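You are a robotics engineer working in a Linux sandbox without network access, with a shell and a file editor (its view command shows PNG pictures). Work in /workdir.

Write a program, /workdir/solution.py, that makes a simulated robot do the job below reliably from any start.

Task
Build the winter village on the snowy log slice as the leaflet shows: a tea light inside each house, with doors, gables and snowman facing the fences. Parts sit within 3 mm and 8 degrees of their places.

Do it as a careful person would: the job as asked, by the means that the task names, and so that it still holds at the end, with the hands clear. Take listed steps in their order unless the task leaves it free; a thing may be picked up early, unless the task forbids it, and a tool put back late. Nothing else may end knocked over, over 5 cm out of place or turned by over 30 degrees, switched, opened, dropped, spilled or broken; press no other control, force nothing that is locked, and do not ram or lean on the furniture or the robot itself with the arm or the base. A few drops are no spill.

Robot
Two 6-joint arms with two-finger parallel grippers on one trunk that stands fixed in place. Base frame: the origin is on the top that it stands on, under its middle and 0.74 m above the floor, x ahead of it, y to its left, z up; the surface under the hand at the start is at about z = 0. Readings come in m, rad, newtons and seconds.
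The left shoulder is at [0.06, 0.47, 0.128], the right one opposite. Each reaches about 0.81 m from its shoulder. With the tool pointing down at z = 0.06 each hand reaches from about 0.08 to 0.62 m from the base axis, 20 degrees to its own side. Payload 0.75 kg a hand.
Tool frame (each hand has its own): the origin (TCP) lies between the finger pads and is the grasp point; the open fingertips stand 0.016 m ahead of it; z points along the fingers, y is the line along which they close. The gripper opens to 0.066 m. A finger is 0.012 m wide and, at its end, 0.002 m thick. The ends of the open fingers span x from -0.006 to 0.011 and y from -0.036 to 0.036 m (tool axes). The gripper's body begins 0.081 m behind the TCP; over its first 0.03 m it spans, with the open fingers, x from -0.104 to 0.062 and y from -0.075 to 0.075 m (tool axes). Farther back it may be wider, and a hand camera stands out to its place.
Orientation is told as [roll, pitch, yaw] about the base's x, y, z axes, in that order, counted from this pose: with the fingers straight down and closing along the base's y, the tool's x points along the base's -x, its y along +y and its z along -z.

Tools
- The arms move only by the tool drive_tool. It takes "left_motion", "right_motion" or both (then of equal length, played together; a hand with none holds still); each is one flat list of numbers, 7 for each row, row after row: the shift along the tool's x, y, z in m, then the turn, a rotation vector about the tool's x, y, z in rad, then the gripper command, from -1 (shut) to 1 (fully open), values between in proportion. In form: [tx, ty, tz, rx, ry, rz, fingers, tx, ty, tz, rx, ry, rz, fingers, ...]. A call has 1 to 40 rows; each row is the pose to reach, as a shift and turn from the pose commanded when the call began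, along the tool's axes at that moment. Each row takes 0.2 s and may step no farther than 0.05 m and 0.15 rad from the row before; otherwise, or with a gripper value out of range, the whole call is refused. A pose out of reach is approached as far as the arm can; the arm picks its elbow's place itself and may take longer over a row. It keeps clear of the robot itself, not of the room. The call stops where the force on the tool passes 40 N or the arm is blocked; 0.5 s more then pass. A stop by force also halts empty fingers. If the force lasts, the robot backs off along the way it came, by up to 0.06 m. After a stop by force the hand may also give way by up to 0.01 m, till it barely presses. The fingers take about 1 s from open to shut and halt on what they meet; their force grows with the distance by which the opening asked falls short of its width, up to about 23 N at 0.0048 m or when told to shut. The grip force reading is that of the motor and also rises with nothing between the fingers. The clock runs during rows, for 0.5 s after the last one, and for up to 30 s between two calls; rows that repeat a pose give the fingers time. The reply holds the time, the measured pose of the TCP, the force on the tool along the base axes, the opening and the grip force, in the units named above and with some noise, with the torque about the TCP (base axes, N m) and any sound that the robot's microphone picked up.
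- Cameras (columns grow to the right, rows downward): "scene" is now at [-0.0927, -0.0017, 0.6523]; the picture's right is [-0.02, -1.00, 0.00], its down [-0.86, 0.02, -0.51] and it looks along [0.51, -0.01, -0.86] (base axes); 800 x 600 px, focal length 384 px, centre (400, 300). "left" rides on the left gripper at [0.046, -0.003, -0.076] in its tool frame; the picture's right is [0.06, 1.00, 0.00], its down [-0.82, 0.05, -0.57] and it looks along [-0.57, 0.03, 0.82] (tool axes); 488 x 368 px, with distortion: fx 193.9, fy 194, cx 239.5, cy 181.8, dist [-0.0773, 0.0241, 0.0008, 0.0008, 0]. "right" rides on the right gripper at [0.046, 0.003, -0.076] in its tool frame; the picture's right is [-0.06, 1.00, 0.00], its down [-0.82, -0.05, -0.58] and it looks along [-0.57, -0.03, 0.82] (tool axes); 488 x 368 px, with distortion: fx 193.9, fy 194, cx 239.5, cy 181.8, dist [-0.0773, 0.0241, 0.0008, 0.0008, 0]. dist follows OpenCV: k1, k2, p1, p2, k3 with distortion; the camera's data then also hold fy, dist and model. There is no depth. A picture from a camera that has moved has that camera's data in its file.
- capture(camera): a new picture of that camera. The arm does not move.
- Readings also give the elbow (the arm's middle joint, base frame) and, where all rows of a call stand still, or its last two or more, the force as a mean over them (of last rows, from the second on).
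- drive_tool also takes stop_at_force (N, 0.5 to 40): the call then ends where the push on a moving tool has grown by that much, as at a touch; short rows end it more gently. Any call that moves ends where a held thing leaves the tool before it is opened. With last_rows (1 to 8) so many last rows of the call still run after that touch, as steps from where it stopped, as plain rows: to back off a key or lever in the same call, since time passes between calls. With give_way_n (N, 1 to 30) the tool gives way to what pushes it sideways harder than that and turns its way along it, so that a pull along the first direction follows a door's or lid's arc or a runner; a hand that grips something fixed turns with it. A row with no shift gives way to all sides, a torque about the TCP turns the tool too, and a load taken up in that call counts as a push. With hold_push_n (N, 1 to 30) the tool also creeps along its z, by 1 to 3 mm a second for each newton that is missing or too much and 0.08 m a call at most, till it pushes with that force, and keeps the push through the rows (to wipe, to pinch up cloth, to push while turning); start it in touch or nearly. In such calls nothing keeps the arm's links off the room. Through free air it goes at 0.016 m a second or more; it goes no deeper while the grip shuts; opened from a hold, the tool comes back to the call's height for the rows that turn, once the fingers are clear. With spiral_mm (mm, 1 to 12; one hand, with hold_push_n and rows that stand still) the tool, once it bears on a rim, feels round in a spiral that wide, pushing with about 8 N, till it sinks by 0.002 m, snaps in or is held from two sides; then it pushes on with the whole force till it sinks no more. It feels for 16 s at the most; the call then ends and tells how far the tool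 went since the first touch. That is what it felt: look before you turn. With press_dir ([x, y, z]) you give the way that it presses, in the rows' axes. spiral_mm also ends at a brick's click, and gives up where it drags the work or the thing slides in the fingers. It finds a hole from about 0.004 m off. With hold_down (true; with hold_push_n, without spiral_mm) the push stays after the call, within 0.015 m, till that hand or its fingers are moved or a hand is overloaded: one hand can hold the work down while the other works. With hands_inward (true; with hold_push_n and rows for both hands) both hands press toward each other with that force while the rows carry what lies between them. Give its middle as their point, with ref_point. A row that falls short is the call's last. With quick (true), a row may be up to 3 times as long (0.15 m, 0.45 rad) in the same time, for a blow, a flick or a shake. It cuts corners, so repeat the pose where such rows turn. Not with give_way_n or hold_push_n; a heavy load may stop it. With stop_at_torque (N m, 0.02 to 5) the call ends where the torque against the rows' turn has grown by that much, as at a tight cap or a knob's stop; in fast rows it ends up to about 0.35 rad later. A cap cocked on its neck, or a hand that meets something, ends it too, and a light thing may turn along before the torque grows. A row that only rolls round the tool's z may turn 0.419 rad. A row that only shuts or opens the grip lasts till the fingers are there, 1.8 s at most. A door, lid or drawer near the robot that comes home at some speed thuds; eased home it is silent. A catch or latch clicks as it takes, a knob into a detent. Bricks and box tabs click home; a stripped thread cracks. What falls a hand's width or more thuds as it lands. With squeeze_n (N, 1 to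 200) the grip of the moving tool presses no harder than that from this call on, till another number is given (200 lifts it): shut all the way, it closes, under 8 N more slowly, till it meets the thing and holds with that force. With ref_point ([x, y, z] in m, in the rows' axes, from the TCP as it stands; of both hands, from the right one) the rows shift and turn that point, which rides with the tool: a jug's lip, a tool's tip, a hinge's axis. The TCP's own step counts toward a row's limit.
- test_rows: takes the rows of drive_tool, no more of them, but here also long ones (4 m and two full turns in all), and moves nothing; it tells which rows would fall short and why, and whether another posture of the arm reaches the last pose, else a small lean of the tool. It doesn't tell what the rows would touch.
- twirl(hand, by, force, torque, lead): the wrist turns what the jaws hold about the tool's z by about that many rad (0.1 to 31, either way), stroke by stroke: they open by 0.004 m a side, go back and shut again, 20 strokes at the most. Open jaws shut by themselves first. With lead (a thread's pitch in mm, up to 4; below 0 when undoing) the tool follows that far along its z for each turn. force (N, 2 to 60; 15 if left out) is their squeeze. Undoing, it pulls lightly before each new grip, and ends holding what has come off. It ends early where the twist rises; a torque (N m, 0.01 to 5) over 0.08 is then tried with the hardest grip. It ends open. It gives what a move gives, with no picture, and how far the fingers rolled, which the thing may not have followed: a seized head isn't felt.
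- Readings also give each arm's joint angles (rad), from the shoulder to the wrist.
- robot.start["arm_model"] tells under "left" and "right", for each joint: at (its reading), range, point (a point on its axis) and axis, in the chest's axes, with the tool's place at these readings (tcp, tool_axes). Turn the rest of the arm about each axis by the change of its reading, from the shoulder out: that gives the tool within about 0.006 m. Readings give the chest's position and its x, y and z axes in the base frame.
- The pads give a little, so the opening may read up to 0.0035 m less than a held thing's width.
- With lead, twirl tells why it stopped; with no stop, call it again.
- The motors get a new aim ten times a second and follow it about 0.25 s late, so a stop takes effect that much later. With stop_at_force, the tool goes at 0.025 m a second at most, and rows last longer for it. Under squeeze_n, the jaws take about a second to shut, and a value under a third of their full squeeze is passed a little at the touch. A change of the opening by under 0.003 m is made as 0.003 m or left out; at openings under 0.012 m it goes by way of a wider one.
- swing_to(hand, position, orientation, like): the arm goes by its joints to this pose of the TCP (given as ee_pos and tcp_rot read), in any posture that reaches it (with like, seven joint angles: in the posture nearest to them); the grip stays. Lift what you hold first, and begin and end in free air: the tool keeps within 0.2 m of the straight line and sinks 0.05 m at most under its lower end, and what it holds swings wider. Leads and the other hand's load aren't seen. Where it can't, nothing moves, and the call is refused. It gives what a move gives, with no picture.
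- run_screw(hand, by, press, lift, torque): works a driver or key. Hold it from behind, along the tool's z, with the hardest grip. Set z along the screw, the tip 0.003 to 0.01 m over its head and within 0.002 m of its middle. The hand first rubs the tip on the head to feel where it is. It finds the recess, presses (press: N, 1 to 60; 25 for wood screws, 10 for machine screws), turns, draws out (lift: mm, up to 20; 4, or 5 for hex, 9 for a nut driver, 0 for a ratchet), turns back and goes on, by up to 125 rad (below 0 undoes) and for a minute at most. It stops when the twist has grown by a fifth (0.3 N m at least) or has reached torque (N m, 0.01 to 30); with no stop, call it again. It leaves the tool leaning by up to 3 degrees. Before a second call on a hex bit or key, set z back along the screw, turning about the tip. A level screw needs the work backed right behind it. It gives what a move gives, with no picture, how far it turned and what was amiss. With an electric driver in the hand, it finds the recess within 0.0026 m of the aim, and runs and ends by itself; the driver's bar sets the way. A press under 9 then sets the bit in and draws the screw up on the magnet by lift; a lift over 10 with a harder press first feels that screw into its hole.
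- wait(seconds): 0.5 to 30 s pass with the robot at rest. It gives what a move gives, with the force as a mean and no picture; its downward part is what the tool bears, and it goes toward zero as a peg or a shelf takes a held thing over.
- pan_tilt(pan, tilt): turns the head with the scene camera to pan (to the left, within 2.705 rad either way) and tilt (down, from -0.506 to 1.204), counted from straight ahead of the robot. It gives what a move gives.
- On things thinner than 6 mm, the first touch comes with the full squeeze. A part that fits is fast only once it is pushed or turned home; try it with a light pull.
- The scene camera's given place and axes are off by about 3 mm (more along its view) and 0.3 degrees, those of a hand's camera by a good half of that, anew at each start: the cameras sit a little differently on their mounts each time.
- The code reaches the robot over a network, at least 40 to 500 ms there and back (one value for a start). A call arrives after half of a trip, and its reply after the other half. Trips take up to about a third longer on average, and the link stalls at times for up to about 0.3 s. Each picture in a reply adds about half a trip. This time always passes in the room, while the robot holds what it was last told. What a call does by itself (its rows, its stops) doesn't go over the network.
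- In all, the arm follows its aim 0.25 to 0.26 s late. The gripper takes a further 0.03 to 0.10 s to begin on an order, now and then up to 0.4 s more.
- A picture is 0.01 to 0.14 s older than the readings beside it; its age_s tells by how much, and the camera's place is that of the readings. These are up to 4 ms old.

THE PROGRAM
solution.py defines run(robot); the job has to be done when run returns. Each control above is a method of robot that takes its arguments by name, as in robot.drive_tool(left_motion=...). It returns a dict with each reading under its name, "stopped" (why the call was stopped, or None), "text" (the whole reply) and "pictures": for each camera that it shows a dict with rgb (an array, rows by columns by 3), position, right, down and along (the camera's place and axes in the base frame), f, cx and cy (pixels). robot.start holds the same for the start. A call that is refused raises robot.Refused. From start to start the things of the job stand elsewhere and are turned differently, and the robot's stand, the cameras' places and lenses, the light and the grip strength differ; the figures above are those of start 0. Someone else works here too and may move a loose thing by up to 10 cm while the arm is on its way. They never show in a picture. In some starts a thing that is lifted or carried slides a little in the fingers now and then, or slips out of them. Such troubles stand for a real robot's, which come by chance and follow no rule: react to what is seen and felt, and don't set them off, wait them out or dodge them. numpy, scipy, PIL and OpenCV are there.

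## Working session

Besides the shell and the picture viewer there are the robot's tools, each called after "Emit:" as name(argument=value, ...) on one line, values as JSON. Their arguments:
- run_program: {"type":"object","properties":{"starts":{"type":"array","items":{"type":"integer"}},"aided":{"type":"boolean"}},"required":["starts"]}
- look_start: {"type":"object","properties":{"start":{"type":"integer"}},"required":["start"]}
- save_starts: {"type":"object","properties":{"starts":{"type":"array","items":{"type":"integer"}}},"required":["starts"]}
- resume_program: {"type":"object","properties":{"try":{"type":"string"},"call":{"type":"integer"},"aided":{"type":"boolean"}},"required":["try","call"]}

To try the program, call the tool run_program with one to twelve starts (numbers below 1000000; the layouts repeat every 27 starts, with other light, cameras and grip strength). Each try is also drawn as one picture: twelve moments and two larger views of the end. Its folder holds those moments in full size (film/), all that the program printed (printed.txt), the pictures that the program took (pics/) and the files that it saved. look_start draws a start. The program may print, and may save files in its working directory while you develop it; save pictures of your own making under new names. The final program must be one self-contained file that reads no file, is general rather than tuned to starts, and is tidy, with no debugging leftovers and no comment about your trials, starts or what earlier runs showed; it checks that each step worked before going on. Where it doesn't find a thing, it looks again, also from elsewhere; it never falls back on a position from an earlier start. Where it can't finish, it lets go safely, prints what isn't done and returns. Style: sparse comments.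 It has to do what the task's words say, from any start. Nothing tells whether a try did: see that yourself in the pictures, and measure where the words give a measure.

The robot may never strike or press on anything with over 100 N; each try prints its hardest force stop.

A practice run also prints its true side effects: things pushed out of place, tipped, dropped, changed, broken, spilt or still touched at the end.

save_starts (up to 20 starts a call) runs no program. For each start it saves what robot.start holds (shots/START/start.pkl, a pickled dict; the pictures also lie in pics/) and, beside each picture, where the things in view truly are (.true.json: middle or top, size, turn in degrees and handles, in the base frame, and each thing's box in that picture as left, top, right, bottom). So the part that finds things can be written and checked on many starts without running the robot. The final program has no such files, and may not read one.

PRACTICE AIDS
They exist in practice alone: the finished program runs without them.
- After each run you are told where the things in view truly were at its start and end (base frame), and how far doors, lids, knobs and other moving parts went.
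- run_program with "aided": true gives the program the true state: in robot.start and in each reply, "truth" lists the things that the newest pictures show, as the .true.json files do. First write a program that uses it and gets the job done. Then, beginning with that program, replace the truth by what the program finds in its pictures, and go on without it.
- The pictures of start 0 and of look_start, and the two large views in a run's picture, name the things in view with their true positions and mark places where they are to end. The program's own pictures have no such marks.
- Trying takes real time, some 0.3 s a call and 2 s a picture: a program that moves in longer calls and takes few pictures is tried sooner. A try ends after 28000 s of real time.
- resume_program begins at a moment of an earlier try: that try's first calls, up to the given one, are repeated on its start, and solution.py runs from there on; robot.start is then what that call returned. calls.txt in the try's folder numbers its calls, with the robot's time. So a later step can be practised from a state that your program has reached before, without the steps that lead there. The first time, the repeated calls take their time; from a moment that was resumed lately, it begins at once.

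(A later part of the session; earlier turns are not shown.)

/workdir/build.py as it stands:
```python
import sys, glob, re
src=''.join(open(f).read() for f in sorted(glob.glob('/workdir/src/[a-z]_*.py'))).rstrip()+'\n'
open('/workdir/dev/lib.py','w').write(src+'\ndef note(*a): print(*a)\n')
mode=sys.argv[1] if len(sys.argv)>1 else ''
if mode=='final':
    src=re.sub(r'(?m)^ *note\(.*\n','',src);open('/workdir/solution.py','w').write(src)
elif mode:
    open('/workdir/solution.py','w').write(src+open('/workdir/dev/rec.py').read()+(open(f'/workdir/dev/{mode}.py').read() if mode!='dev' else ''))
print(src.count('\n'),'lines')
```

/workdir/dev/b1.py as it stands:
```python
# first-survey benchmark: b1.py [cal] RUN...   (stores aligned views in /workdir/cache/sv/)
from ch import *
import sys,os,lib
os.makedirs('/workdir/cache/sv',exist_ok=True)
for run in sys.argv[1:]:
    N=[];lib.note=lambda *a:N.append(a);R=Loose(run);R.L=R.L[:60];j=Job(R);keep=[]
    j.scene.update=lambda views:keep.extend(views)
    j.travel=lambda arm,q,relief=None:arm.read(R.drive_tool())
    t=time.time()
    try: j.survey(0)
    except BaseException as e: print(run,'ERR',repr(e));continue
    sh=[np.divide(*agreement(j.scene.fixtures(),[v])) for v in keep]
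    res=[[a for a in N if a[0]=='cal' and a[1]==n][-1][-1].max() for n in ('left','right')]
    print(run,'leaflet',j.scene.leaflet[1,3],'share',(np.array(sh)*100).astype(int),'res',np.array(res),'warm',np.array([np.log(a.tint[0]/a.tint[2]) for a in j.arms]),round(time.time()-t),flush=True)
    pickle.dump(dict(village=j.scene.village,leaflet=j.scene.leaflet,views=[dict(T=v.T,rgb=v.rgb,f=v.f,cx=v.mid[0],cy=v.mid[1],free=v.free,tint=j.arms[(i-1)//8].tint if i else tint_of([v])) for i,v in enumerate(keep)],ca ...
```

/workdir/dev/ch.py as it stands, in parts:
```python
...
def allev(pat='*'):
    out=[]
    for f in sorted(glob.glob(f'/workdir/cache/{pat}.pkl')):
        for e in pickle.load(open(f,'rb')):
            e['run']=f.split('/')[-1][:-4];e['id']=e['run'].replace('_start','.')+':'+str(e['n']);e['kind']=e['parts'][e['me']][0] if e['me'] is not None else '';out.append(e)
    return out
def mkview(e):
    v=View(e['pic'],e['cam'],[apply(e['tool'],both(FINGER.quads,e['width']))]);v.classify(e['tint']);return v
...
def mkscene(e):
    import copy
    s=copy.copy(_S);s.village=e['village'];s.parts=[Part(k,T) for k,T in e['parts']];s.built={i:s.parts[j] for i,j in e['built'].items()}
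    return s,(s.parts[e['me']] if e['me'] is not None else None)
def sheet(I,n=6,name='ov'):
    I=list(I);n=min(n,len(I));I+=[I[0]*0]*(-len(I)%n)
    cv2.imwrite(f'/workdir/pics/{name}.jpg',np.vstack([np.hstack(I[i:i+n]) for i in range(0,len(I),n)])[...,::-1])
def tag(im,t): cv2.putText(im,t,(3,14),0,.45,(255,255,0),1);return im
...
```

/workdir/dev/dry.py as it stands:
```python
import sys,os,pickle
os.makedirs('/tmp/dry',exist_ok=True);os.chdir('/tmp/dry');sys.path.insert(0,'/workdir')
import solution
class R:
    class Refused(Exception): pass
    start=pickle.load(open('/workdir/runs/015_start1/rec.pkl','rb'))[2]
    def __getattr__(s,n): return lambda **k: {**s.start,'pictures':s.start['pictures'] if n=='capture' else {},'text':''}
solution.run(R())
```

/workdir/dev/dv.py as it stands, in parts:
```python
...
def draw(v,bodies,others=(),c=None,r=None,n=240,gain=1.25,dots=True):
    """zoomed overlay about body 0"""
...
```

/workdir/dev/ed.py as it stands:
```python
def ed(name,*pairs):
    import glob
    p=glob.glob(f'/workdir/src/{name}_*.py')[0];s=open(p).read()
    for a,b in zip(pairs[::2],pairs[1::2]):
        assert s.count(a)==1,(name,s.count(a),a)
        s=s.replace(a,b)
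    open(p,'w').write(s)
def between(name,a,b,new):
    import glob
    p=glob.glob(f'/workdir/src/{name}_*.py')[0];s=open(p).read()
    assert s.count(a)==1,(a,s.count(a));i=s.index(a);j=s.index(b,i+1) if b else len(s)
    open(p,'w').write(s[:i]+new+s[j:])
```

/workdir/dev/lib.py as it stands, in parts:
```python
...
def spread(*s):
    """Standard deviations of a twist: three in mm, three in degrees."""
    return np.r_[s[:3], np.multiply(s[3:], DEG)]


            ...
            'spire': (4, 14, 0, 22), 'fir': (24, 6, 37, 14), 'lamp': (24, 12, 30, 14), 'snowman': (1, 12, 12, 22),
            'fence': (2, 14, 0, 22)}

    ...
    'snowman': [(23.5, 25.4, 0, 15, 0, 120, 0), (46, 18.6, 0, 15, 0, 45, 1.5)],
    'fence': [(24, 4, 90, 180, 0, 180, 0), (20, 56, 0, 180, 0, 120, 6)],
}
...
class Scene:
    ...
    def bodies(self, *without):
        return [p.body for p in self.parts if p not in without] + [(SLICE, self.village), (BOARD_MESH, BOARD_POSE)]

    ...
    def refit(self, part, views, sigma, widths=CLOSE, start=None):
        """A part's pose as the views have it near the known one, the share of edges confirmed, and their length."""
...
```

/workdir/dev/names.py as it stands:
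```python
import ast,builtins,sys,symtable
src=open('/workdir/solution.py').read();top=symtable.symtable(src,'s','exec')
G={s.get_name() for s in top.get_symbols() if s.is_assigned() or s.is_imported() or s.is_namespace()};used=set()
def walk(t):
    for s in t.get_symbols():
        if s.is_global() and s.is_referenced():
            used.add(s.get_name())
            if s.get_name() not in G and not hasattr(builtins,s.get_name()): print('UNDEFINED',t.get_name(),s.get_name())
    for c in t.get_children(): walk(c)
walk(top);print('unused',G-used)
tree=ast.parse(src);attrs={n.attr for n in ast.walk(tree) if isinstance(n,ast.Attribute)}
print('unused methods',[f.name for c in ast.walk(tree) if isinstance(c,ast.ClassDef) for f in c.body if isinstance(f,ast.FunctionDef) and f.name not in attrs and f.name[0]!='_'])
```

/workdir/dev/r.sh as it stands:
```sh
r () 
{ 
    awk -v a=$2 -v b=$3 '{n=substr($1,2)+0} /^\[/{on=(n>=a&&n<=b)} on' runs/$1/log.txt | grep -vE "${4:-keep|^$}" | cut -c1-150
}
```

```bash
cd /workdir && cat dev/ovs.py; source dev/r.sh; r 019_start5 478 545 "keep|settle|village|^$" | head -50; ls runs/019_start5/ov | grep -E "^04[89]|^050|^053" | tr '\n' ' '
```

```text
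import sys,glob,cv2,numpy as np
# usage: ovs.py RUN start:n,n,n start:n ...
I=[]
for a in sys.argv[2:]:
    s,ns=a.split(':')
    for n in ns.split(','):
        for f in sorted(glob.glob(f'/workdir/runs/{sys.argv[1]}_start{s}/ov/{int(n):04d}_*.jpg')): I.append(cv2.resize(cv2.imread(f),None,fx=1.25,fy=1.25,interpolation=cv2.INTER_CUBIC))
n=min(5,len(I));I+=[I[0]*0]*(-len(I)%n)
cv2.imwrite('/workdir/pics/ov.jpg',np.vstack([np.hstack(I[i:i+n]) for i in range(0,len(I),n)]))
[478] hold green fir [-0.2 -0.1 -0.3 0.2 -0.1 0.1] 0.54 [0.2 0.2 -2.6 -0.8 -3.3 0.6] 0.59 32.30
[481] hold green fir [-0.5 -0.1 -0.2 0.2 -0.1 0.2] 0.50 [-1.0 0.1 -1.8 -1.4 -5.6 -1.0] 0.48 32.30
[485] lower 2 2.35 1.46 1.00 False [292.5 110.4]
[486] lower 1 4.20 1.66 3.10 True [292.5 110.4]
[487] lower 11 4.20 5.60 1.00 False [293.5 112.5]
[488] lower 1 6.06 5.55 0.50 False [294.4 110.2]
[489] lower 1 7.91 9.37 0.80 False [294.0 110.9]
[490] lower 1 9.76 10.37 0.70 False [293.7 111.1]
[491] lower 1 11.61 10.76 4.80 True [293.5 111.1]
[493] hold green fir [-0.4 -0.4 -0.3 0.7 -0.2 0.3] 0.29 [-4.4 -0.7 -0.7 2.4 -1.6 -0.3] 0.45 31.50
[493] PECK green fir 0 [-0.2 0.3 0.1 -1.0 -0.1 -0.1] [297.7 111.2] 10 [-4.6 0.1 -2.4 3.2 2.3 1.0]
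[497] SEATED green fir [-3.9 -0.7 -0.2 5.2 0.8 1.1] 0.32 [-0.1 -0.0 0.0 -0.0 -0.0 0.0] 0.10
[499] look green fir [-7.7 -8.2 0.1 22.7 -20.2 15.8] 0.14 0.31 34.31
[499] SEATED green fir [-11.6 -8.0 -0.2 29.9 -16.1 2.2] 0.21 [-0.1 -0.1 -0.0 -0.0 0.0 0.0] 0.06
[501] look green fir [-4.6 10.4 -0.1 -15.8 28.8 -28.3] 0.10 0.22 48.40
[501] SEATED green fir [-14.5 0.7 -2.3 8.2 1.3 -0.5] 0.19 [-0.0 -0.1 -0.0 -0.1 -0.0 0.1] 0.06
Setback: the green fir does not sit in its place
[539] SEATED red roof [0.9 -0.3 0.7 0.2 -0.4 0.1] 0.58 [0.9 -0.3 0.5 0.2 -0.2 0.1] 0.58
[539] SEATED white roof [0.8 1.5 1.8 0.5 0.1 0.8] 0.59 [1.0 1.4 1.0 0.3 0.2 0.5] 0.58
[539] SEATED blue roof [0.5 0.8 1.5 -0.3 -0.9 0.5] 0.61 [0.5 0.6 1.1 -0.2 -0.3 0.3] 0.61
[539] SEATED spire [0.4 -2.1 0.2 0.6 -0.0 -0.5] 0.63 [0.3 -1.9 0.1 0.3 -0.2 -0.2] 0.63
[539] SEATED green fir [-0.9 0.7 2.7 -1.4 0.5 -0.0] 0.51 [-0.4 -0.2 0.1 0.1 0.1 0.1] 0.46
[539] found green fir <313.5 120.2 62.2 yaw 94.7 tilt 99.7>
[539] clutter 356
[539] PLAN 12 green fir 5.35 True left 57.00 49.00 <277.0 109.9 61.1 yaw -162.5 tilt 54.7> <287.7 110.2 69.9 yaw 15.0 tilt 45.0>
[541] look green fir [2.6 1.3 0.3 0.9 -1.0 0.5] 0.54 0.54 54.70
[544] look green fir [-0.4 -0.0 0.5 0.8 -0.5 -0.2] 0.51 0.51 66.56
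0481_hold.jpg 0493_hold.jpg 0497_SEATED.jpg 0499_SEATED.jpg 0499_look.jpg 0501_SEATED.jpg 0501_look.jpg 0539_SEATED.jpg 
```

```bash
cd /workdir && dev/py ovs.py 019 5:481,493,497,499 23:429,717 && python - <<'E'
import cv2;print(cv2.imread('/workdir/pics/ov.jpg').shape)
E
source dev/r.sh; r 019_start23 415 429 "keep|settle|^$"
```

```text
(650, 1625, 3)
[420] lower 2 4.50 1.37 1.80 False [397.3 -41.7]
[421] lower 2 8.50 8.65 0.40 False [396.0 -40.1]
[422] lower 1 12.50 10.76 2.00 False [396.1 -39.8]
[423] lower 2 16.50 10.74 3.30 True [396.6 -41.9]
[425] hold tower [-0.3 0.1 -0.6 0.3 1.0 -0.1] 0.77 [-0.1 0.0 -0.7 0.5 1.5 0.1] 0.78 25.30
[425] village [328.9 0.6 43.3 0.1 0.1 -0.3] 0.57
[425] PECK tower 0 [0.3 -1.0 -0.2 -2.3 -0.6 -0.0] [397.0 -43.0] 10 [-0.4 0.9 -1.2 3.9 1.3 0.1]
[429] village [329.3 -0.3 42.8 0.7 0.5 -1.0] 0.61
[429] SEATED tower [0.9 3.1 -0.5 -0.3 -0.3 1.2] 0.80 [0.5 1.0 -0.2 -0.4 0.1 0.1] 0.46
```

View /workdir/pics/ov.jpg

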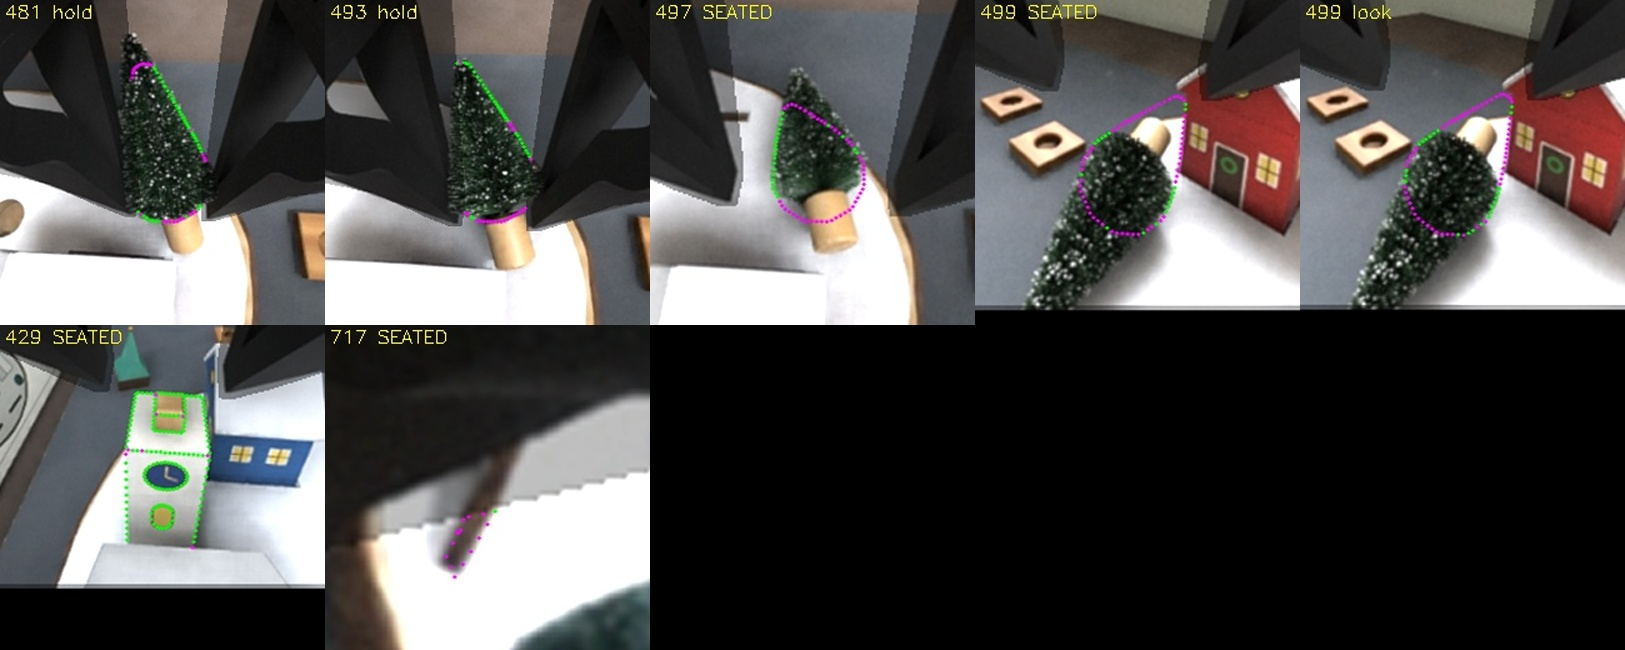

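```bash
cd /workdir && cat > /tmp/e.py <<'E'
from ed import *
ed('f',"'fence': [(24, 4, 90, 180, 0, 180, 0), (20, 56, 0, 180, 0, 120, 6)],","'fence': [(21, 56, 0, 180, 0, 120, 0), (24, 4, 90, 180, 0, 180, 6)],",
"'fence': (2, 14, 0, 22)}","'fence': (2, 12, 12, 18)}")
E
dev/py /tmp/e.py; cat > dev/x7.py <<'E'

PATIENCE=3
_LIMIT=1500
ORDER=[16,17]
E
python build.py x7 && python dev/names.py; timeout 100 python dev/dry.py; tail -5 /tmp/dry/log.txt
```

```text
1853 lines
unused {'run', 'HOLE'}
unused methods []
Not done: the fence (right slot).
END calls 184 wall 28 in calls 0

[180] settle [-188.8 130.1 -164.4 -0.9 -6.8 -1.4] [394.4 -656.5 1285.7 -18.8 -754.6 407.6] [4.0 -17.1 9.7 -5.6 -8.3 6.0]
Setback: the fingers do not get around the fence
Not done: the fence (left slot).
Not done: the fence (right slot).
END calls 184 wall 28 in calls 0
```

Emit:
run_program(starts=[66,67,68,69,70,72,73,74])

```text
start 66: the program ran to its end; ended at 259 s after 138 calls; force stops 0; side effects: none; picture: runs/021_start66/film.png
truly, at the start (base frame, m): snowy log slice middle [0.33, 0.0, 0.027], turned -90.0 degrees; battery tea light middle [0.118, 0.299, 0.018], turned 61.0 degrees; red cottage middle [0.478, 0.407, 0.03], turned 166.0 degrees; red gabled roof middle [0.42, -0.355, 0.032], turned -85.0 degrees; battery tea light middle [0.144, 0.024, 0.024], turned -97.0 degrees; white chapel middle [0.403, 0.277, 0.035], turned 74.0 degrees; white gabled roof middle [0.45, -0.285, 0.032], turned -3.0 degrees; battery tea light middle [0.144, -0.074, 0.024], turned -135.0 degrees; blue cottage middle [0.356, 0.351, 0.035], turned 167.0 degrees; blue gabled roof middle [0.313, -0.385, 0.032], turned -137.0 degrees; clock tower middle [0.425, 0.195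, 0.058], turned -90.0 degrees; tower spire middle [0.4, -0.188, 0.041], turned -24.0 degrees; green village fir middle [0.287, 0.277, 0.055], turned 55.0 degrees; green village fir middle [0.31, 0.205, 0.055], turned -90.0 degrees; teal village fir middle [0.37, -0.263, 0.043], turned -44.0 degrees; picket fence middle [0.21, -0.255, 0.029], turned -90.0 degrees
truly, at the end (base frame, m): snowy log slice middle [0.33, 0.0, 0.027], turned -90.0 degrees; battery tea light middle [0.118, 0.299, 0.018], turned 61.0 degrees; red cottage middle [0.478, 0.407, 0.03], turned 165.0 degrees; red gabled roof middle [0.42, -0.355, 0.032], turned -85.0 degrees; battery tea light middle [0.144, 0.024, 0.024], turned -97.0 degrees; white chapel middle [0.403, 0.277, 0.035], turned 73.0 degrees; white gabled roof middle [0.45, -0.285, 0.032], turned -3.0 degrees; battery tea light middle [0.144, -0.074, 0.024], turned -135.0 degrees; blue cottage middle [0.356, 0.351, 0.035], turned 167.0 degrees; blue gabled roof middle [0.313, -0.385, 0.032], turned -137.0 degrees; clock tower middle [0.425, 0.195, 0.058], turned -90.0 degrees; tower spire middle [0.4, -0.188, 0.041], turned -24.0 degrees; green village fir middle [0.287, 0.277, 0.055], turned 55.0 degrees; green village fir middle [0.31, 0.205, 0.055], turned -90.0 degrees; teal village fir middle [0.37, -0.263, 0.043], turned -44.0 degrees; picket fence middle [0.256, 0.049, 0.049], turned -90.0 degrees
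[139] clutter 753
END calls 139 wall 265 in calls 220

start 67: the program ran to its end; ended at 247 s after 128 calls; force stops 0; side effects: none; picture: runs/021_start67/film.png
truly, at the start (base frame, m): snowy log slice middle [0.33, 0.0, 0.027], turned -90.0 degrees; battery tea light middle [0.204, 0.418, 0.023], turned 108.0 degrees; red cottage middle [0.43, 0.377, 0.035], turned -104.0 degrees; red gabled roof middle [0.42, -0.355, 0.032], turned -85.0 degrees; battery tea light middle [0.208, 0.208, 0.03], turned 148.0 degrees; white chapel middle [0.386, 0.272, 0.035], turned -158.0 degrees; white gabled roof middle [0.39, -0.267, 0.032], turned 95.0 degrees; battery tea light middle [0.146, 0.113, 0.024], turned -176.0 degrees; blue cottage middle [0.329, 0.412, 0.032], turned 137.0 degrees; blue gabled roof middle [0.269, -0.416, 0.027], turned -98.0 degrees; clock tower middle [0.425, 0.195, 0.058], turned -90.0 degrees; tower spire middle [0.38, -0.2, 0.041], turned -65.0 degrees; green village fir middle [0.32, 0.275, 0.055], turned -90.0 degrees; green village fir middle [0.277, 0.212, 0.055], turned -135.0 degrees; teal village fir middle [0.565, -0.338, 0.012], turned -104.0 degrees; picket fence middle [0.21, -0.255, 0.029], turned -90.0 degrees
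truly, at the end (base frame, m): snowy log slice middle [0.33, 0.0, 0.027], turned -90.0 degrees; battery tea light middle [0.204, 0.419, 0.023], turned 108.0 degrees; red cottage middle [0.43, 0.377, 0.035], turned -104.0 degrees; red gabled roof middle [0.42, -0.355, 0.032], turned -85.0 degrees; battery tea light middle [0.208, 0.208, 0.03], turned 148.0 degrees; white chapel middle [0.386, 0.272, 0.035], turned -158.0 degrees; white gabled roof middle [0.39, -0.267, 0.032], turned 95.0 degrees; battery tea light middle [0.146, 0.113, 0.024], turned -176.0 degrees; blue cottage middle [0.329, 0.412, 0.032], turned 137.0 degrees; blue gabled roof middle [0.269, -0.416, 0.027], turned -97.0 degrees; clock tower middle [0.425, 0.195, 0.058], turned -90.0 degrees; tower spire middle [0.38, -0.2, 0.041], turned -65.0 degrees; green village fir middle [0.32, 0.275, 0.055], turned -90.0 degrees; green village fir middle [0.277, 0.212, 0.055], turned -135.0 degrees; teal village fir middle [0.565, -0.338, 0.012], turned -104.0 degrees; picket fence middle [0.256, -0.047, 0.049], turned -90.0 degrees
[129] clutter 288
END calls 129 wall 257 in calls 205

start 68: the program ran to its end; ended at 300 s after 129 calls; force stops 0; side effects: none; picture: runs/021_start68/film.png
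truly, at the start (base frame, m): snowy log slice middle [0.33, 0.0, 0.027], turned -90.0 degrees; battery tea light middle [0.207, 0.339, 0.03], turned -87.0 degrees; red cottage middle [0.4, 0.418, 0.03], turned 1.0 degrees; red gabled roof middle [0.432, -0.36, 0.032], turned -165.0 degrees; battery tea light middle [0.146, 0.207, 0.024], turned -168.0 degrees; white chapel middle [0.468, 0.308, 0.035], turned 175.0 degrees; white gabled roof middle [0.433, -0.274, 0.032], turned -85.0 degrees; battery tea light middle [0.265, 0.269, 0.03], turned -7.0 degrees; blue cottage middle [0.307, 0.398, 0.035], turned -64.0 degrees; blue gabled roof middle [0.32, -0.414, 0.028], turned 164.0 degrees; clock tower middle [0.422, 0.215, 0.058], turned -105.0 degrees; tower spire middle [0.384, -0.189, 0.041], turned -13.0 degrees; green village fir middle [0.396, 0.3, 0.055], turned 94.0 degrees; green village fir middle [0.351, 0.193, 0.055], turned 175.0 degrees; teal village fir middle [0.312, -0.304, 0.043], turned 113.0 degrees; picket fence middle [0.21, -0.255, 0.029], turned -90.0 degrees
truly, at the end (base frame, m): snowy log slice middle [0.33, 0.0, 0.027], turned -90.0 degrees; battery tea light middle [0.207, 0.339, 0.03], turned -87.0 degrees; red cottage middle [0.4, 0.418, 0.03], turned 1.0 degrees; red gabled roof middle [0.432, -0.36, 0.032], turned -165.0 degrees; battery tea light middle [0.146, 0.207, 0.024], turned -168.0 degrees; white chapel middle [0.468, 0.308, 0.035], turned 175.0 degrees; white gabled roof middle [0.433, -0.274, 0.032], turned -85.0 degrees; battery tea light middle [0.265, 0.269, 0.03], turned -7.0 degrees; blue cottage middle [0.307, 0.398, 0.035], turned -64.0 degrees; blue gabled roof middle [0.32, -0.414, 0.028], turned 164.0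 degrees; clock tower middle [0.422, 0.215, 0.058], turned -105.0 degrees; tower spire middle [0.384, -0.189, 0.041], turned -13.0 degrees; green village fir middle [0.396, 0.3, 0.055], turned 94.0 degrees; green village fir middle [0.351, 0.193, 0.055], turned 175.0 degrees; teal village fir middle [0.312, -0.304, 0.043], turned 113.0 degrees; picket fence middle [0.256, 0.048, 0.049], turned -90.0 degrees
[130] clutter 291
END calls 130 wall 296 in calls 251

start 69: the program ran to its end; ended at 254 s after 141 calls; force stops 0; side effects: none; picture: runs/021_start69/film.png
truly, at the start (base frame, m): snowy log slice middle [0.33, 0.0, 0.027], turned -90.0 degrees; battery tea light middle [0.127, 0.336, 0.018], turned -6.0 degrees; red cottage middle [0.382, 0.353, 0.035], turned 13.0 degrees; red gabled roof middle [0.471, -0.418, 0.026], turned 98.0 degrees; battery tea light middle [0.145, 0.073, 0.024], turned -71.0 degrees; white chapel middle [0.467, 0.286, 0.035], turned -148.0 degrees; white gabled roof middle [0.402, -0.275, 0.032], turned 102.0 degrees; battery tea light middle [0.144, 0.243, 0.024], turned -59.0 degrees; blue cottage middle [0.294, 0.345, 0.035], turned -95.0 degrees; blue gabled roof middle [0.279, -0.359, 0.032], turned 7.0 degrees; clock tower middle [0.363, 0.19, 0.058], turned 22.0 degrees; tower spire middle [0.278, -0.19, 0.041], turned -162.0 degrees; green village fir middle [0.375, 0.286, 0.055], turned -9.0 degrees; green village fir middle [0.31, 0.205, 0.055], turned -90.0 degrees; teal village fir middle [0.367, -0.384, 0.043], turned -30.0 degrees; picket fence middle [0.21, -0.255, 0.029], turned -90.0 degrees
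truly, at the end (base frame, m): snowy log slice middle [0.33, -0.001, 0.027], turned -90.0 degrees; battery tea light middle [0.127, 0.336, 0.018], turned -6.0 degrees; red cottage middle [0.382, 0.353, 0.035], turned 13.0 degrees; red gabled roof middle [0.471, -0.418, 0.026], turned 97.0 degrees; battery tea light middle [0.145, 0.073, 0.024], turned -70.0 degrees; white chapel middle [0.467, 0.286, 0.035], turned -148.0 degrees; white gabled roof middle [0.402, -0.275, 0.032], turned 102.0 degrees; battery tea light middle [0.144, 0.243, 0.024], turned -59.0 degrees; blue cottage middle [0.294, 0.345, 0.035], turned -95.0 degrees; blue gabled roof middle [0.279, -0.359, 0.032], turned 7.0 degrees; clock tower middle [0.363, 0.19, 0.058], turned 22.0 degrees; tower spire middle [0.278, -0.19, 0.041], turned -162.0 degrees; green village fir middle [0.375, 0.286, 0.055], turned -9.0 degrees; green village fir middle [0.31, 0.205, 0.055], turned -90.0 degrees; teal village fir middle [0.367, -0.384, 0.043], turned -30.0 degrees; picket fence middle [0.256, -0.049, 0.049], turned -90.0 degrees
[142] clutter 249
END calls 142 wall 271 in calls 229

start 70: the program ran to its end; ended at 254 s after 132 calls; force stops 0; side effects: none; picture: runs/021_start70/film.png
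truly, at the start (base frame, m): snowy log slice middle [0.33, 0.0, 0.027], turned -90.0 degrees; battery tea light middle [0.143, 0.359, 0.024], turned 85.0 degrees; red cottage middle [0.432, 0.383, 0.035], turned 5.0 degrees; red gabled roof middle [0.448, -0.417, 0.026], turned -2.0 degrees; battery tea light middle [0.142, 0.16, 0.023], turned -150.0 degrees; white chapel middle [0.45, 0.252, 0.035], turned -84.0 degrees; white gabled roof middle [0.385, -0.262, 0.032], turned -60.0 degrees; battery tea light middle [0.248, 0.235, 0.03], turned -171.0 degrees; blue cottage middle [0.301, 0.379, 0.035], turned 134.0 degrees; blue gabled roof middle [0.288, -0.377, 0.032], turned -61.0 degrees; clock tower middle [0.425, 0.195, 0.058], turned -90.0 degrees; tower spire middle [0.43, -0.185, 0.041], turned -70.0 degrees; green village fir middle [0.364, 0.244, 0.055], turned 91.0 degrees; green village fir middle [0.31, 0.205, 0.055], turned -90.0 degrees; teal village fir middle [0.276, -0.292, 0.043], turned -140.0 degrees; picket fence middle [0.21, -0.255, 0.029], turned -90.0 degrees
truly, at the end (base frame, m): snowy log slice middle [0.33, 0.0, 0.027], turned -90.0 degrees; battery tea light middle [0.143, 0.359, 0.024], turned 85.0 degrees; red cottage middle [0.432, 0.383, 0.035], turned 5.0 degrees; red gabled roof middle [0.448, -0.417, 0.026], turned -2.0 degrees; battery tea light middle [0.142, 0.16, 0.023], turned -150.0 degrees; white chapel middle [0.45, 0.252, 0.035], turned -84.0 degrees; white gabled roof middle [0.385, -0.262, 0.032], turned -60.0 degrees; battery tea light middle [0.248, 0.235, 0.03], turned -171.0 degrees; blue cottage middle [0.301, 0.379, 0.035], turned 134.0 degrees; blue gabled roof middle [0.288, -0.377, 0.032], turned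 -61.0 degrees; clock tower middle [0.425, 0.195, 0.058], turned -90.0 degrees; tower spire middle [0.43, -0.185, 0.041], turned -70.0 degrees; green village fir middle [0.364, 0.244, 0.055], turned 91.0 degrees; green village fir middle [0.31, 0.205, 0.055], turned -90.0 degrees; teal village fir middle [0.276, -0.292, 0.043], turned -140.0 degrees; picket fence middle [0.256, -0.048, 0.049], turned -90.0 degrees
[133] clutter 313
END calls 133 wall 265 in calls 217

start 72: the program ran to its end; ended at 233 s after 128 calls; force stops 0; side effects: none; picture: runs/021_start72/film.png
truly, at the start (base frame, m): snowy log slice middle [0.33, 0.0, 0.027], turned -90.0 degrees; battery tea light middle [0.177, 0.317, 0.03], turned -91.0 degrees; red cottage middle [0.428, 0.421, 0.03], turned 121.0 degrees; red gabled roof middle [0.42, -0.355, 0.032], turned -85.0 degrees; battery tea light middle [0.131, 0.19, 0.018], turned 95.0 degrees; white chapel middle [0.46, 0.291, 0.035], turned 97.0 degrees; white gabled roof middle [0.42, -0.265, 0.032], turned -100.0 degrees; battery tea light middle [0.174, 0.109, 0.03], turned 95.0 degrees; blue cottage middle [0.339, 0.392, 0.035], turned 55.0 degrees; blue gabled roof middle [0.333, -0.321, 0.032], turned 84.0 degrees; clock tower middle [0.419, 0.218, 0.058], turned -108.0 degrees; tower spire middle [0.373, -0.188, 0.041], turned -138.0 degrees; green village fir middle [0.378, 0.312, 0.055], turned -111.0 degrees; green village fir middle [0.31, 0.205, 0.055], turned -90.0 degrees; teal village fir middle [0.489, -0.352, 0.031], turned -29.0 degrees; picket fence middle [0.21, -0.255, 0.029], turned -90.0 degrees
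truly, at the end (base frame, m): snowy log slice middle [0.33, 0.0, 0.027], turned -90.0 degrees; battery tea light middle [0.177, 0.317, 0.03], turned -91.0 degrees; red cottage middle [0.428, 0.421, 0.03], turned 121.0 degrees; red gabled roof middle [0.42, -0.355, 0.032], turned -85.0 degrees; battery tea light middle [0.131, 0.19, 0.018], turned 95.0 degrees; white chapel middle [0.46, 0.291, 0.035], turned 97.0 degrees; white gabled roof middle [0.42, -0.265, 0.032], turned -100.0 degrees; battery tea light middle [0.174, 0.109, 0.03], turned 95.0 degrees; blue cottage middle [0.339, 0.392, 0.035], turned 55.0 degrees; blue gabled roof middle [0.333, -0.321, 0.032], turned 84.0 degrees; clock tower middle [0.419, 0.218, 0.058], turned -108.0 degrees; tower spire middle [0.373, -0.188, 0.041], turned -138.0 degrees; green village fir middle [0.378, 0.312, 0.055], turned -111.0 degrees; green village fir middle [0.31, 0.205, 0.055], turned -90.0 degrees; teal village fir middle [0.489, -0.352, 0.031], turned -29.0 degrees; picket fence middle [0.256, -0.048, 0.049], turned -90.0 degrees
[129] clutter 226
END calls 129 wall 244 in calls 193

start 73: the program ran to its end; ended at 253 s after 126 calls; force stops 0; side effects: none; picture: runs/021_start73/film.png
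truly, at the start (base frame, m): snowy log slice middle [0.33, 0.0, 0.027], turned -90.0 degrees; battery tea light middle [0.188, 0.324, 0.03], turned -122.0 degrees; red cottage middle [0.502, 0.381, 0.031], turned -64.0 degrees; red gabled roof middle [0.39, -0.392, 0.032], turned 73.0 degrees; battery tea light middle [0.123, 0.169, 0.018], turned -100.0 degrees; white chapel middle [0.406, 0.366, 0.035], turned -131.0 degrees; white gabled roof middle [0.42, -0.265, 0.032], turned -100.0 degrees; battery tea light middle [0.177, 0.06, 0.03], turned -35.0 degrees; blue cottage middle [0.281, 0.315, 0.035], turned -132.0 degrees; blue gabled roof middle [0.302, -0.387, 0.032], turned 94.0 degrees; clock tower middle [0.425, 0.195, 0.058], turned -90.0 degrees; tower spire middle [0.423, -0.204, 0.041], turned -92.0 degrees; green village fir middle [0.358, 0.283, 0.055], turned -177.0 degrees; green village fir middle [0.276, 0.206, 0.055], turned -96.0 degrees; teal village fir middle [0.344, -0.297, 0.043], turned 57.0 degrees; picket fence middle [0.21, -0.255, 0.029], turned -90.0 degrees
truly, at the end (base frame, m): snowy log slice middle [0.33, 0.0, 0.027], turned -90.0 degrees; battery tea light middle [0.188, 0.324, 0.03], turned -122.0 degrees; red cottage middle [0.502, 0.382, 0.031], turned -64.0 degrees; red gabled roof middle [0.39, -0.392, 0.032], turned 73.0 degrees; battery tea light middle [0.123, 0.169, 0.018], turned -100.0 degrees; white chapel middle [0.406, 0.366, 0.035], turned -131.0 degrees; white gabled roof middle [0.42, -0.265, 0.032], turned -100.0 degrees; battery tea light middle [0.177, 0.06, 0.03], turned -35.0 degrees; blue cottage middle [0.281, 0.315, 0.035], turned -132.0 degrees; blue gabled roof middle [0.302, -0.387, 0.032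], turned 94.0 degrees; clock tower middle [0.425, 0.195, 0.058], turned -90.0 degrees; tower spire middle [0.423, -0.204, 0.041], turned -92.0 degrees; green village fir middle [0.358, 0.283, 0.055], turned -177.0 degrees; green village fir middle [0.276, 0.206, 0.055], turned -96.0 degrees; teal village fir middle [0.344, -0.297, 0.043], turned 57.0 degrees; picket fence middle [0.256, -0.048, 0.049], turned -90.0 degrees
[127] clutter 571
END calls 127 wall 255 in calls 206

start 74: the program ran to its end; ended at 255 s after 131 calls; force stops 0; side effects: none; picture: runs/021_start74/film.png
truly, at the start (base frame, m): snowy log slice middle [0.33, 0.0, 0.027], turned -90.0 degrees; battery tea light middle [0.18, 0.36, 0.03], turned -140.0 degrees; red cottage middle [0.423, 0.397, 0.035], turned 179.0 degrees; red gabled roof middle [0.491, -0.319, 0.029], turned -36.0 degrees; battery tea light middle [0.185, 0.139, 0.03], turned 95.0 degrees; white chapel middle [0.44, 0.276, 0.035], turned -83.0 degrees; white gabled roof middle [0.38, -0.276, 0.032], turned -74.0 degrees; battery tea light middle [0.26, 0.309, 0.03], turned -174.0 degrees; blue cottage middle [0.337, 0.349, 0.035], turned -148.0 degrees; blue gabled roof middle [0.351, -0.364, 0.032], turned 111.0 degrees; clock tower middle [0.349, 0.187, 0.058], turned -4.0 degrees; tower spire middle [0.43, -0.185, 0.041], turned -70.0 degrees; green village fir middle [0.378, 0.267, 0.055], turned -78.0 degrees; green village fir middle [0.282, 0.205, 0.055], turned 162.0 degrees; teal village fir middle [0.283, -0.269, 0.043], turned -156.0 degrees; picket fence middle [0.21, -0.255, 0.029], turned -90.0 degrees
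truly, at the end (base frame, m): snowy log slice middle [0.33, 0.0, 0.027], turned -90.0 degrees; battery tea light middle [0.18, 0.36, 0.03], turned -140.0 degrees; red cottage middle [0.423, 0.397, 0.035], turned 179.0 degrees; red gabled roof middle [0.492, -0.319, 0.029], turned -36.0 degrees; battery tea light middle [0.185, 0.139, 0.03], turned 95.0 degrees; white chapel middle [0.44, 0.276, 0.035], turned -83.0 degrees; white gabled roof middle [0.38, -0.276, 0.032], turned -74.0 degrees; battery tea light middle [0.26, 0.309, 0.03], turned -174.0 degrees; blue cottage middle [0.337, 0.349, 0.035], turned -148.0 degrees; blue gabled roof middle [0.351, -0.364, 0.032], turned 111.0 degrees; clock tower middle [0.349, 0.187, 0.058], turned -4.0 degrees; tower spire middle [0.43, -0.185, 0.041], turned -70.0 degrees; green village fir middle [0.378, 0.267, 0.055], turned -78.0 degrees; green village fir middle [0.282, 0.205, 0.055], turned 162.0 degrees; teal village fir middle [0.283, -0.269, 0.043], turned -156.0 degrees; picket fence middle [0.256, -0.047, 0.049], turned -89.0 degrees
[132] clutter 377
END calls 132 wall 258 in calls 211
```

```bash
cd /workdir && for s in 66 67 68 69 70 72 73 74; do echo == $s; grep -hE "PECK|SEATED|Setback" runs/021_start$s/log.txt | cut -c1-125; done | head -70; (dev/py b1.py 021_start{66,67,68,69} > /tmp/a.txt 2>&1 &  dev/py b1.py 021_start{70,72,73,74} > /tmp/b.txt 2>&1; wait); cat /tmp/a.txt /tmp/b.txt | cut -c1-130
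```

```text
== 66
[64] PECK fence 0 [0.3 -0.9 0.1 1.5 -0.7 0.1] [256.9 47.4] 10 [0.1 0.2 -0.2 -1.4 1.0 -0.4]
[68] SEATED fence [0.1 0.8 -0.1 -0.2 2.8 -0.1] 0.41 [0.1 0.8 0.0 -0.1 0.4 0.0] 0.40
[98] PECK fence 0 [-0.8 0.1 0.0 0.4 0.1 0.1] [258.1 -48.4] 10 [-0.4 0.5 0.3 -0.3 2.2 -0.5]
[102] SEATED fence [0.8 0.3 -0.5 -0.5 2.5 -0.4] 0.39 [0.6 0.4 0.1 -0.1 0.3 0.0] 0.37
[139] SEATED fence [1.0 0.6 -0.8 0.6 -4.5 -0.1] 0.37 [0.3 0.3 -0.1 -0.0 -0.6 -0.2] 0.36
[139] SEATED fence [1.0 0.1 -0.9 -0.8 -4.2 -0.3] 0.38 [0.5 0.1 -0.2 -0.0 -0.5 -0.3] 0.38
== 67
[59] PECK fence 0 [0.1 -0.3 0.0 0.5 -0.6 0.0] [256.8 48.1] 10 [-0.2 0.3 0.5 -1.1 1.4 0.7]
[63] SEATED fence [0.6 0.7 -1.6 -0.3 1.7 0.9] 0.32 [0.2 0.7 -0.1 -0.1 0.1 0.6] 0.29
[88] PECK fence 0 [0.1 0.6 -0.1 0.5 0.2 0.1] [257.3 -47.4] 10 [-0.3 -0.1 -1.3 -1.3 1.6 1.1]
[92] SEATED fence [0.7 0.2 -1.2 -0.7 0.7 -0.8] 0.29 [0.3 0.2 -0.0 -0.0 0.0 -0.4] 0.29
[129] SEATED fence [0.6 0.7 -0.6 0.5 -2.9 1.0] 0.35 [-0.0 0.4 -0.1 -0.0 -0.1 1.1] 0.34
[129] SEATED fence [0.7 -0.2 -1.0 -1.3 -3.3 -0.6] 0.33 [0.2 0.1 -0.2 -0.0 -0.3 -0.5] 0.32
== 68
[63] PECK fence 0 [-0.0 0.6 -0.1 0.5 -0.4 -0.0] [258.2 47.8] 10 [1.8 -0.7 -0.9 -1.3 0.9 0.4]
[67] SEATED fence [0.1 -0.1 -1.0 -0.1 2.1 -0.0] 0.35 [-0.1 -0.0 -0.0 0.0 0.3 -0.3] 0.36
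[89] PECK fence 0 [0.2 -0.5 0.0 0.6 -0.4 0.2] [257.3 -48.8] 10 [-0.9 0.6 0.9 -1.2 0.8 0.3]
[93] SEATED fence [-0.2 0.7 -0.3 0.7 4.0 0.8] 0.36 [0.2 0.5 0.0 -0.1 0.3 0.7] 0.33
[130] SEATED fence [-0.1 0.1 -0.9 1.3 -1.5 0.2] 0.40 [-0.2 -0.1 -0.1 0.1 -0.2 0.1] 0.40
[130] SEATED fence [-0.2 0.2 -1.5 0.1 0.7 -0.7] 0.40 [-0.2 0.1 -0.3 -0.0 0.3 -0.5] 0.40
== 69
[61] PECK fence 0 [-0.3 0.2 -0.0 0.2 -0.9 -0.0] [255.9 47.7] 10 [-0.1 -0.3 1.4 -1.3 2.4 -0.1]
[65] SEATED fence [1.9 0.2 0.1 -1.8 -4.3 -0.7] 0.38 [0.6 0.6 0.1 -0.0 0.2 -0.3] 0.38
[90] PECK fence 0 [-0.6 -0.2 0.1 0.6 0.0 0.0] [257.0 -46.7] 10 [0.1 -2.0 7.7 -1.3 0.5 -1.4]
[101] PECK fence 1 [0.0 -0.3 0.1 -2.8 1.3 -0.0] [257.4 -47.5] 10 [-1.0 0.0 0.8 2.2 1.7 1.0]
[105] SEATED fence [0.6 -0.3 -0.2 1.4 1.7 0.5] 0.39 [0.6 -0.3 0.1 0.1 0.2 -0.2] 0.37
[142] SEATED fence [0.8 0.6 0.3 0.1 -3.3 0.2] 0.40 [0.3 0.4 0.1 -0.1 -0.2 0.0] 0.38
[142] SEATED fence [1.3 -0.9 1.2 -0.9 -4.9 -0.1] 0.37 [0.7 -0.5 -0.0 0.0 -0.6 -0.2] 0.36
== 70
[65] PECK fence 0 [-0.3 0.7 -0.1 1.0 0.1 -0.1] [256.7 48.5] 10 [0.1 0.5 1.1 -1.5 -0.3 -0.4]
[69] SEATED fence [0.4 0.9 -0.6 0.3 1.5 -0.1] 0.34 [0.3 0.7 0.0 -0.1 0.2 0.1] 0.32
[92] PECK fence 0 [-0.4 -0.2 0.0 0.2 -1.0 -0.2] [257.4 -47.2] 10 [-1.2 -0.2 0.9 -1.2 1.4 0.6]
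[96] SEATED fence [0.5 0.3 -0.2 -0.2 1.3 -0.3] 0.33 [0.5 0.3 0.1 -0.1 0.2 -0.1] 0.33
[133] SEATED fence [1.0 0.3 -0.1 0.0 -4.0 0.1] 0.37 [0.2 0.2 -0.0 -0.1 -0.1 0.1] 0.36
[133] SEATED fence [1.3 -0.2 0.7 -1.3 -5.2 -0.3] 0.33 [0.5 0.2 0.1 -0.1 -0.5 -0.3] 0.34
== 72
[60] PECK fence 0 [-0.5 -0.4 0.1 -0.1 -0.7 0.1] [256.8 47.7] 10 [0.8 0.1 -2.6 -0.4 -0.0 -0.0]
[64] SEATED fence [0.4 0.3 -0.6 -0.0 2.7 -0.2] 0.36 [0.3 0.2 0.0 -0.0 0.3 0.1] 0.33
[88] PECK fence 0 [-0.1 -0.5 0.1 0.1 -1.5 -0.0] [257.2 -47.8] 10 [-0.5 0.2 -0.6 -0.7 2.3 0.3]
[92] SEATED fence [-0.0 0.3 -0.6 0.5 3.4 0.7] 0.38 [0.2 0.3 0.0 -0.0 0.3 0.2] 0.36
[129] SEATED fence [0.5 -0.0 -0.2 0.3 -2.2 0.1] 0.42 [-0.0 -0.1 -0.1 -0.0 0.1 -0.1] 0.42
[129] SEATED fence [-0.1 0.6 0.0 0.6 0.1 0.2] 0.41 [-0.2 0.4 0.0 -0.0 0.0 0.3] 0.41
== 73
[58] PECK fence 0 [-0.0 0.2 -0.0 0.6 -1.1 -0.0] [256.1 48.2] 10 [-0.4 0.0 1.9 -0.9 1.9 -0.5]
[62] SEATED fence [0.4 0.6 0.1 -0.2 2.1 -0.0] 0.42 [0.3 0.5 0.0 -0.1 0.2 0.1] 0.42
[86] PECK fence 0 [-0.3 -0.6 0.1 0.3 -0.2 0.0] [256.8 -47.2] 10 [-0.6 0.1 0.3 -0.6 1.9 0.0]
[90] SEATED fence [0.4 0.3 0.1 0.5 3.1 0.4] 0.42 [0.6 0.3 0.1 -0.1 0.4 0.0] 0.38
[127] SEATED fence [0.0 0.3 -0.2 0.2 -1.3 -0.4] 0.42 [-0.1 0.2 0.0 -0.0 -0.1 -0.4] 0.41
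[127] SEATED fence [1.2 -0.0 0.9 -0.6 -4.3 -0.1] 0.41 [0.6 0.2 0.0 -0.0 -0.4 -0.2] 0.39
== 74
[60] PECK fence 0 [-0.1 -0.4 0.0 0.5 0.1 0.3] [257.1 47.4] 10 [0.1 0.6 2.4 -1.0 1.0 -0.1]
[64] SEATED fence [0.4 0.3 -0.1 0.5 1.8 0.0] 0.38 [0.4 0.2 0.1 0.0 0.3 -0.0] 0.39
[91] PECK fence 0 [-0.3 0.2 -0.0 0.7 -0.7 -0.1] [258.0 -47.7] 10 [-1.0 0.3 -0.2 -1.4 2.0 0.9]
[95] SEATED fence [-0.1 0.3 0.3 -0.3 2.9 1.0] 0.36 [0.4 0.4 0.1 -0.1 0.3 0.5] 0.36
[132] SEATED fence [1.2 -0.1 -0.8 0.1 -4.8 0.3] 0.36 [0.2 -0.1 -0.3 -0.0 -0.3 0.0] 0.37
[132] SEATED fence [0.0 -0.1 -1.3 -0.4 -0.3 0.2] 0.39 [0.1 -0.1 -0.2 0.0 -0.1 0.4] 0.39
021_start66 leaflet 4.0 share [78 87 83 83 55 61 62 76 75 89 84 85 66 80 73 79 86] res [0.94 1.12] warm [ 0.02 -0.02] 3
021_start67 leaflet 0.0 share [79 87 85 85 52 65 65 72 82 84 81 85 60 77 61 69 83] res [1.12 1.49] warm [0.02 0.02] 3
021_start68 leaflet 9.0 share [79 88 86 86 63 75 71 73 86 87 84 86 65 79 71 79 87] res [1.31 1.06] warm [-0.02 -0.06] 3
021_start69 leaflet -16.0 share [78 87 84 82 55 74 68 79 79 89 86 89 68 84 75 79 87] res [1.4  1.43] warm [-0.04 -0.03] 3
021_start70 leaflet -31.0 share [75 85 85 82 53 70 66 72 80 88 83 88 67 79 67 74 82] res [0.88 0.91] warm [-0.04 -0.02] 3
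021_start72 leaflet -9.0 share [80 84 84 81 56 73 71 80 81 90 83 86 72 85 74 80 86] res [0.66 0.86] warm [ 0.01 -0.09] 3
021_start73 leaflet 0.0 share [79 87 82 84 63 69 71 76 82 89 86 86 65 79 69 73 85] res [0.84 0.87] warm [-0.01 -0.03] 3
021_start74 leaflet 48.0 share [77 87 83 83 49 71 60 75 83 88 82 87 66 80 73 77 85] res [1.25 1.11] warm [0.03 0.03] 3
```

```bash
cd /workdir && (dev/py cache.py 021_start66 > /tmp/a.txt 2>&1 &  dev/py cache.py 021_start69 > /tmp/b.txt 2>&1; wait); cat /tmp/a.txt /tmp/b.txt; cat dev/m14.py dev/m9.py; cat > /tmp/v.py <<'E'
from ch import *
I=[]
for e in [e for e in allev('021*') if e['kind']=='fence'][:16:2][:6]:
    s,p=mkscene(e);v=mkview(e);T=s.refit(p,[v],spread(2,2,2,3,3,3))[0]
    for d in (0,1): I.append(tag(draw(v,[(p.mesh,T)],s.bodies(p),n=440,gain=1.7,dots=d),e['id']+e['who'][0]))
sheet(I,4)
E
dev/py /tmp/v.py
```

```text
021_start66 46 139 139
021_start69 48 142 142
from ch import *
import sys
E=[e for e in allev('018_start[38]') if e['kind']==sys.argv[1]]
I=[]
for e in E[::max(1,len(E)//9)][:9]:
    v=mkview(e);s,p=mkscene(e)
    T,sh,due=s.refit(p,[v],spread(2,2,2,2,2,3))
    I+=[tag(draw(v,[(p.mesh,T)],s.bodies(p),n=300,dots=d),f"{e['id']} {e['who'][0]} {sh:.2f}") for d in (0,1)]
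sheet(I)
from ch import *
import sys
lib.note=lambda *a:None
def lamp(p): return Mesh(loft(OVAL, BLACK, (p[0], 0), (p[0], p[1]), (p[2], p[3]), (p[2], p[4]), (p[5], p[6], YELLOW), (p[7], p[8], BLACK), (p[9], p[8]+.1),(.5, p[10])))
def fir(c): return lambda p: Mesh(loft(ROUND, WOOD, (8, 0), (8, p[0])),loft(OVAL, c, (p[1], p[2]), (p[3], p[4]), (p[5], (p[4]+p[7])/2), (p[6], p[7])), trust=.5)
def snow(p):
    def ahead(faces, height, heading=0): return moved(faces, shift(height * Z) @ turn(Z, heading * DEG) @ turn(Y, -np.pi / 2))
    face = ahead(loft(circle(6), ORANGE, (1.5, 7.5), (.5, p[11])), p[12])
    for radius, height, heading in ((8.6, p[13], -23), (8.6, p[13], 23), (12.3, p[14], 0), (12.3, p[15], 0)):
        face += ahead(loft(circle(6), BLACK, *ball(1.2, radius, (-30, 10, 60))), height, heading)
    return Mesh(face, loft(ROUND, WHITE, (p[0], 0), *ball(p[1], p[2], (-38, -12, 12, 36, 56)), (7.1, p[3], RED), (p[4], p[3]+.5),
                           (p[4], p[3]+2), (7, p[3]+2.6, WHITE), *ball(p[5], p[6], (-12, 10)), (7.7, p[7], BLACK), (p[8], p[7]+.1),
                           (p[8], p[7]+1.5), (p[9], p[7]+1.6), (p[9], p[10])))
def tower(p): return Mesh(loft(SQUARE, CREAM, (13, 0), (13, p[0])), loft(SQUARE, WOOD, (p[1], p[0]), (p[1], p[2])),
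                  around(mark(OVAL, (p[3], p[3]), (0, p[4]), 13, BLUE, CREAM) + mark(OVAL, (p[5], p[6]), (0, p[7]), 13, YELLOW, CREAM), range(4)))
def fence(p):
    picket = loft(SQUARE, RUST, ((p[0], p[1]), p[4]), ((p[0], p[1]), p[2]), ((p[0], .1), p[3]))
    picket = [(q, WOOD if np.cross(q[2] - q[0], q[3] - q[1])[2] > 1 else m, b) for q, m, b in picket]
    return Mesh(block(RUST, (-2, 2), (-28, 28), (0, p[4])), *[moved(picket, shift(y * Y)) for y in np.linspace(-p[9], p[9], 6)],
                *[block(RUST, (-p[10], p[10]), (-22, 22), z) for z in ((p[5], p[6]), (p[7], p[8]))])
def spire(p): return Mesh(loft(SQUARE, DARK, (14.5, 0), (14.5, p[0], GREEN), (p[1], p[2]), (p[3], p[4])),
                  loft(OVAL, YELLOW, *ball(p[5], p[6], (-70, -25, 25, 70))))
F={'fence':(fence,[2,3,30.5,34,11,14.5,18,25,28,25,1.9]),'spire':(spire,[12,7,21,.8,52,2.4,54.5]),'lamp':(lamp,[6.9,12,2,20,50,5.5,52,7.5,66,8.5,74]),'green fir':(fir(FIR),[17.5,12.6,21,18,25,10.8,2.5,82]),'teal fir':(fir(TEAL),[17.5,10,21,14.5,25,8.7,2.5,60]),
 'snowman':(snow,[9.8,12.7,22,33.5,8.8,8.7,41,45,9.3,6.2,56,15,40,42,25,19]),'tower':(tower,[84.5,5,91,7,74,4.2,7.5,50])}
A=allev('018*')
for kind in sys.argv[1:]:
    make,p=F[kind];p=np.array(p,float);G=[];last=None
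    for e in A:
        tour=e['who'][0]=='tour'
        if not (tour or e['kind']==kind and e['who'][0] in('look_at',)): last=None;continue
        sc,me=mkscene(e)
        for part in ([q for q in sc.built.values() if q.kind==kind][:1] if tour else [me]):
            if tour:
                i=[i for i,q in sc.built.items() if q is part][0];part.T=max(sc.seats(i,part),key=lambda T:np.trace(inv(T)@part.T))
            if not part.upright or norm(e['cam'][:3,3]-part.centre)>270: continue
            if kind=='snowman' and not tour and e['who'][1]!='pick': continue
            v=mkview(e)
            if not v.shows(part.centre[None])[0]: continue
            if tour:
                M=refine(sc.slice(),[v],spread(1.5,1.5,.7,.2,.2,.5),sc.village,[q.body for q in sc.parts],CLOSE)[0];v.T=inv(M)@v.T
            if tour and last==e['run']: G[-1][1].append(v)
            else: G.append([part.T,[v],sc.bodies(part),tour])
            last=e['run'] if tour else None
    G=[g for g in G if g[3]][:6]+[g for g in G if not g[3]][:16]
    print(kind,[len(g[1]) for g in G])
    def score(p):
        m=make(p);return np.divide(*sum(agreement([(m,T)],V,o) for T,V,o,_ in G))
    for step in (1,.6,.3):
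        for g in G: g[0]=refine([(make(p),g[0])],g[1],spread(*([.4,.4] if g[3] else [1.5,1.5]),.05,.05,2 if kind=='fence' else .05,4),None,g[2],CLOSE[1:])[0]@g[0]
        s=score(p);print(round(s,3),p)
        for i in range(len(p)):
            d=np.eye(len(p))[i]*step*(.5 if p[i]<15 else 1)
            for sg in (1,-1):
                moved_=False
                while (t:=score(p+sg*d))>s+.0015: p,s,moved_=p+sg*d,t,True
                if moved_: break
    print(round(s,3),p)
```

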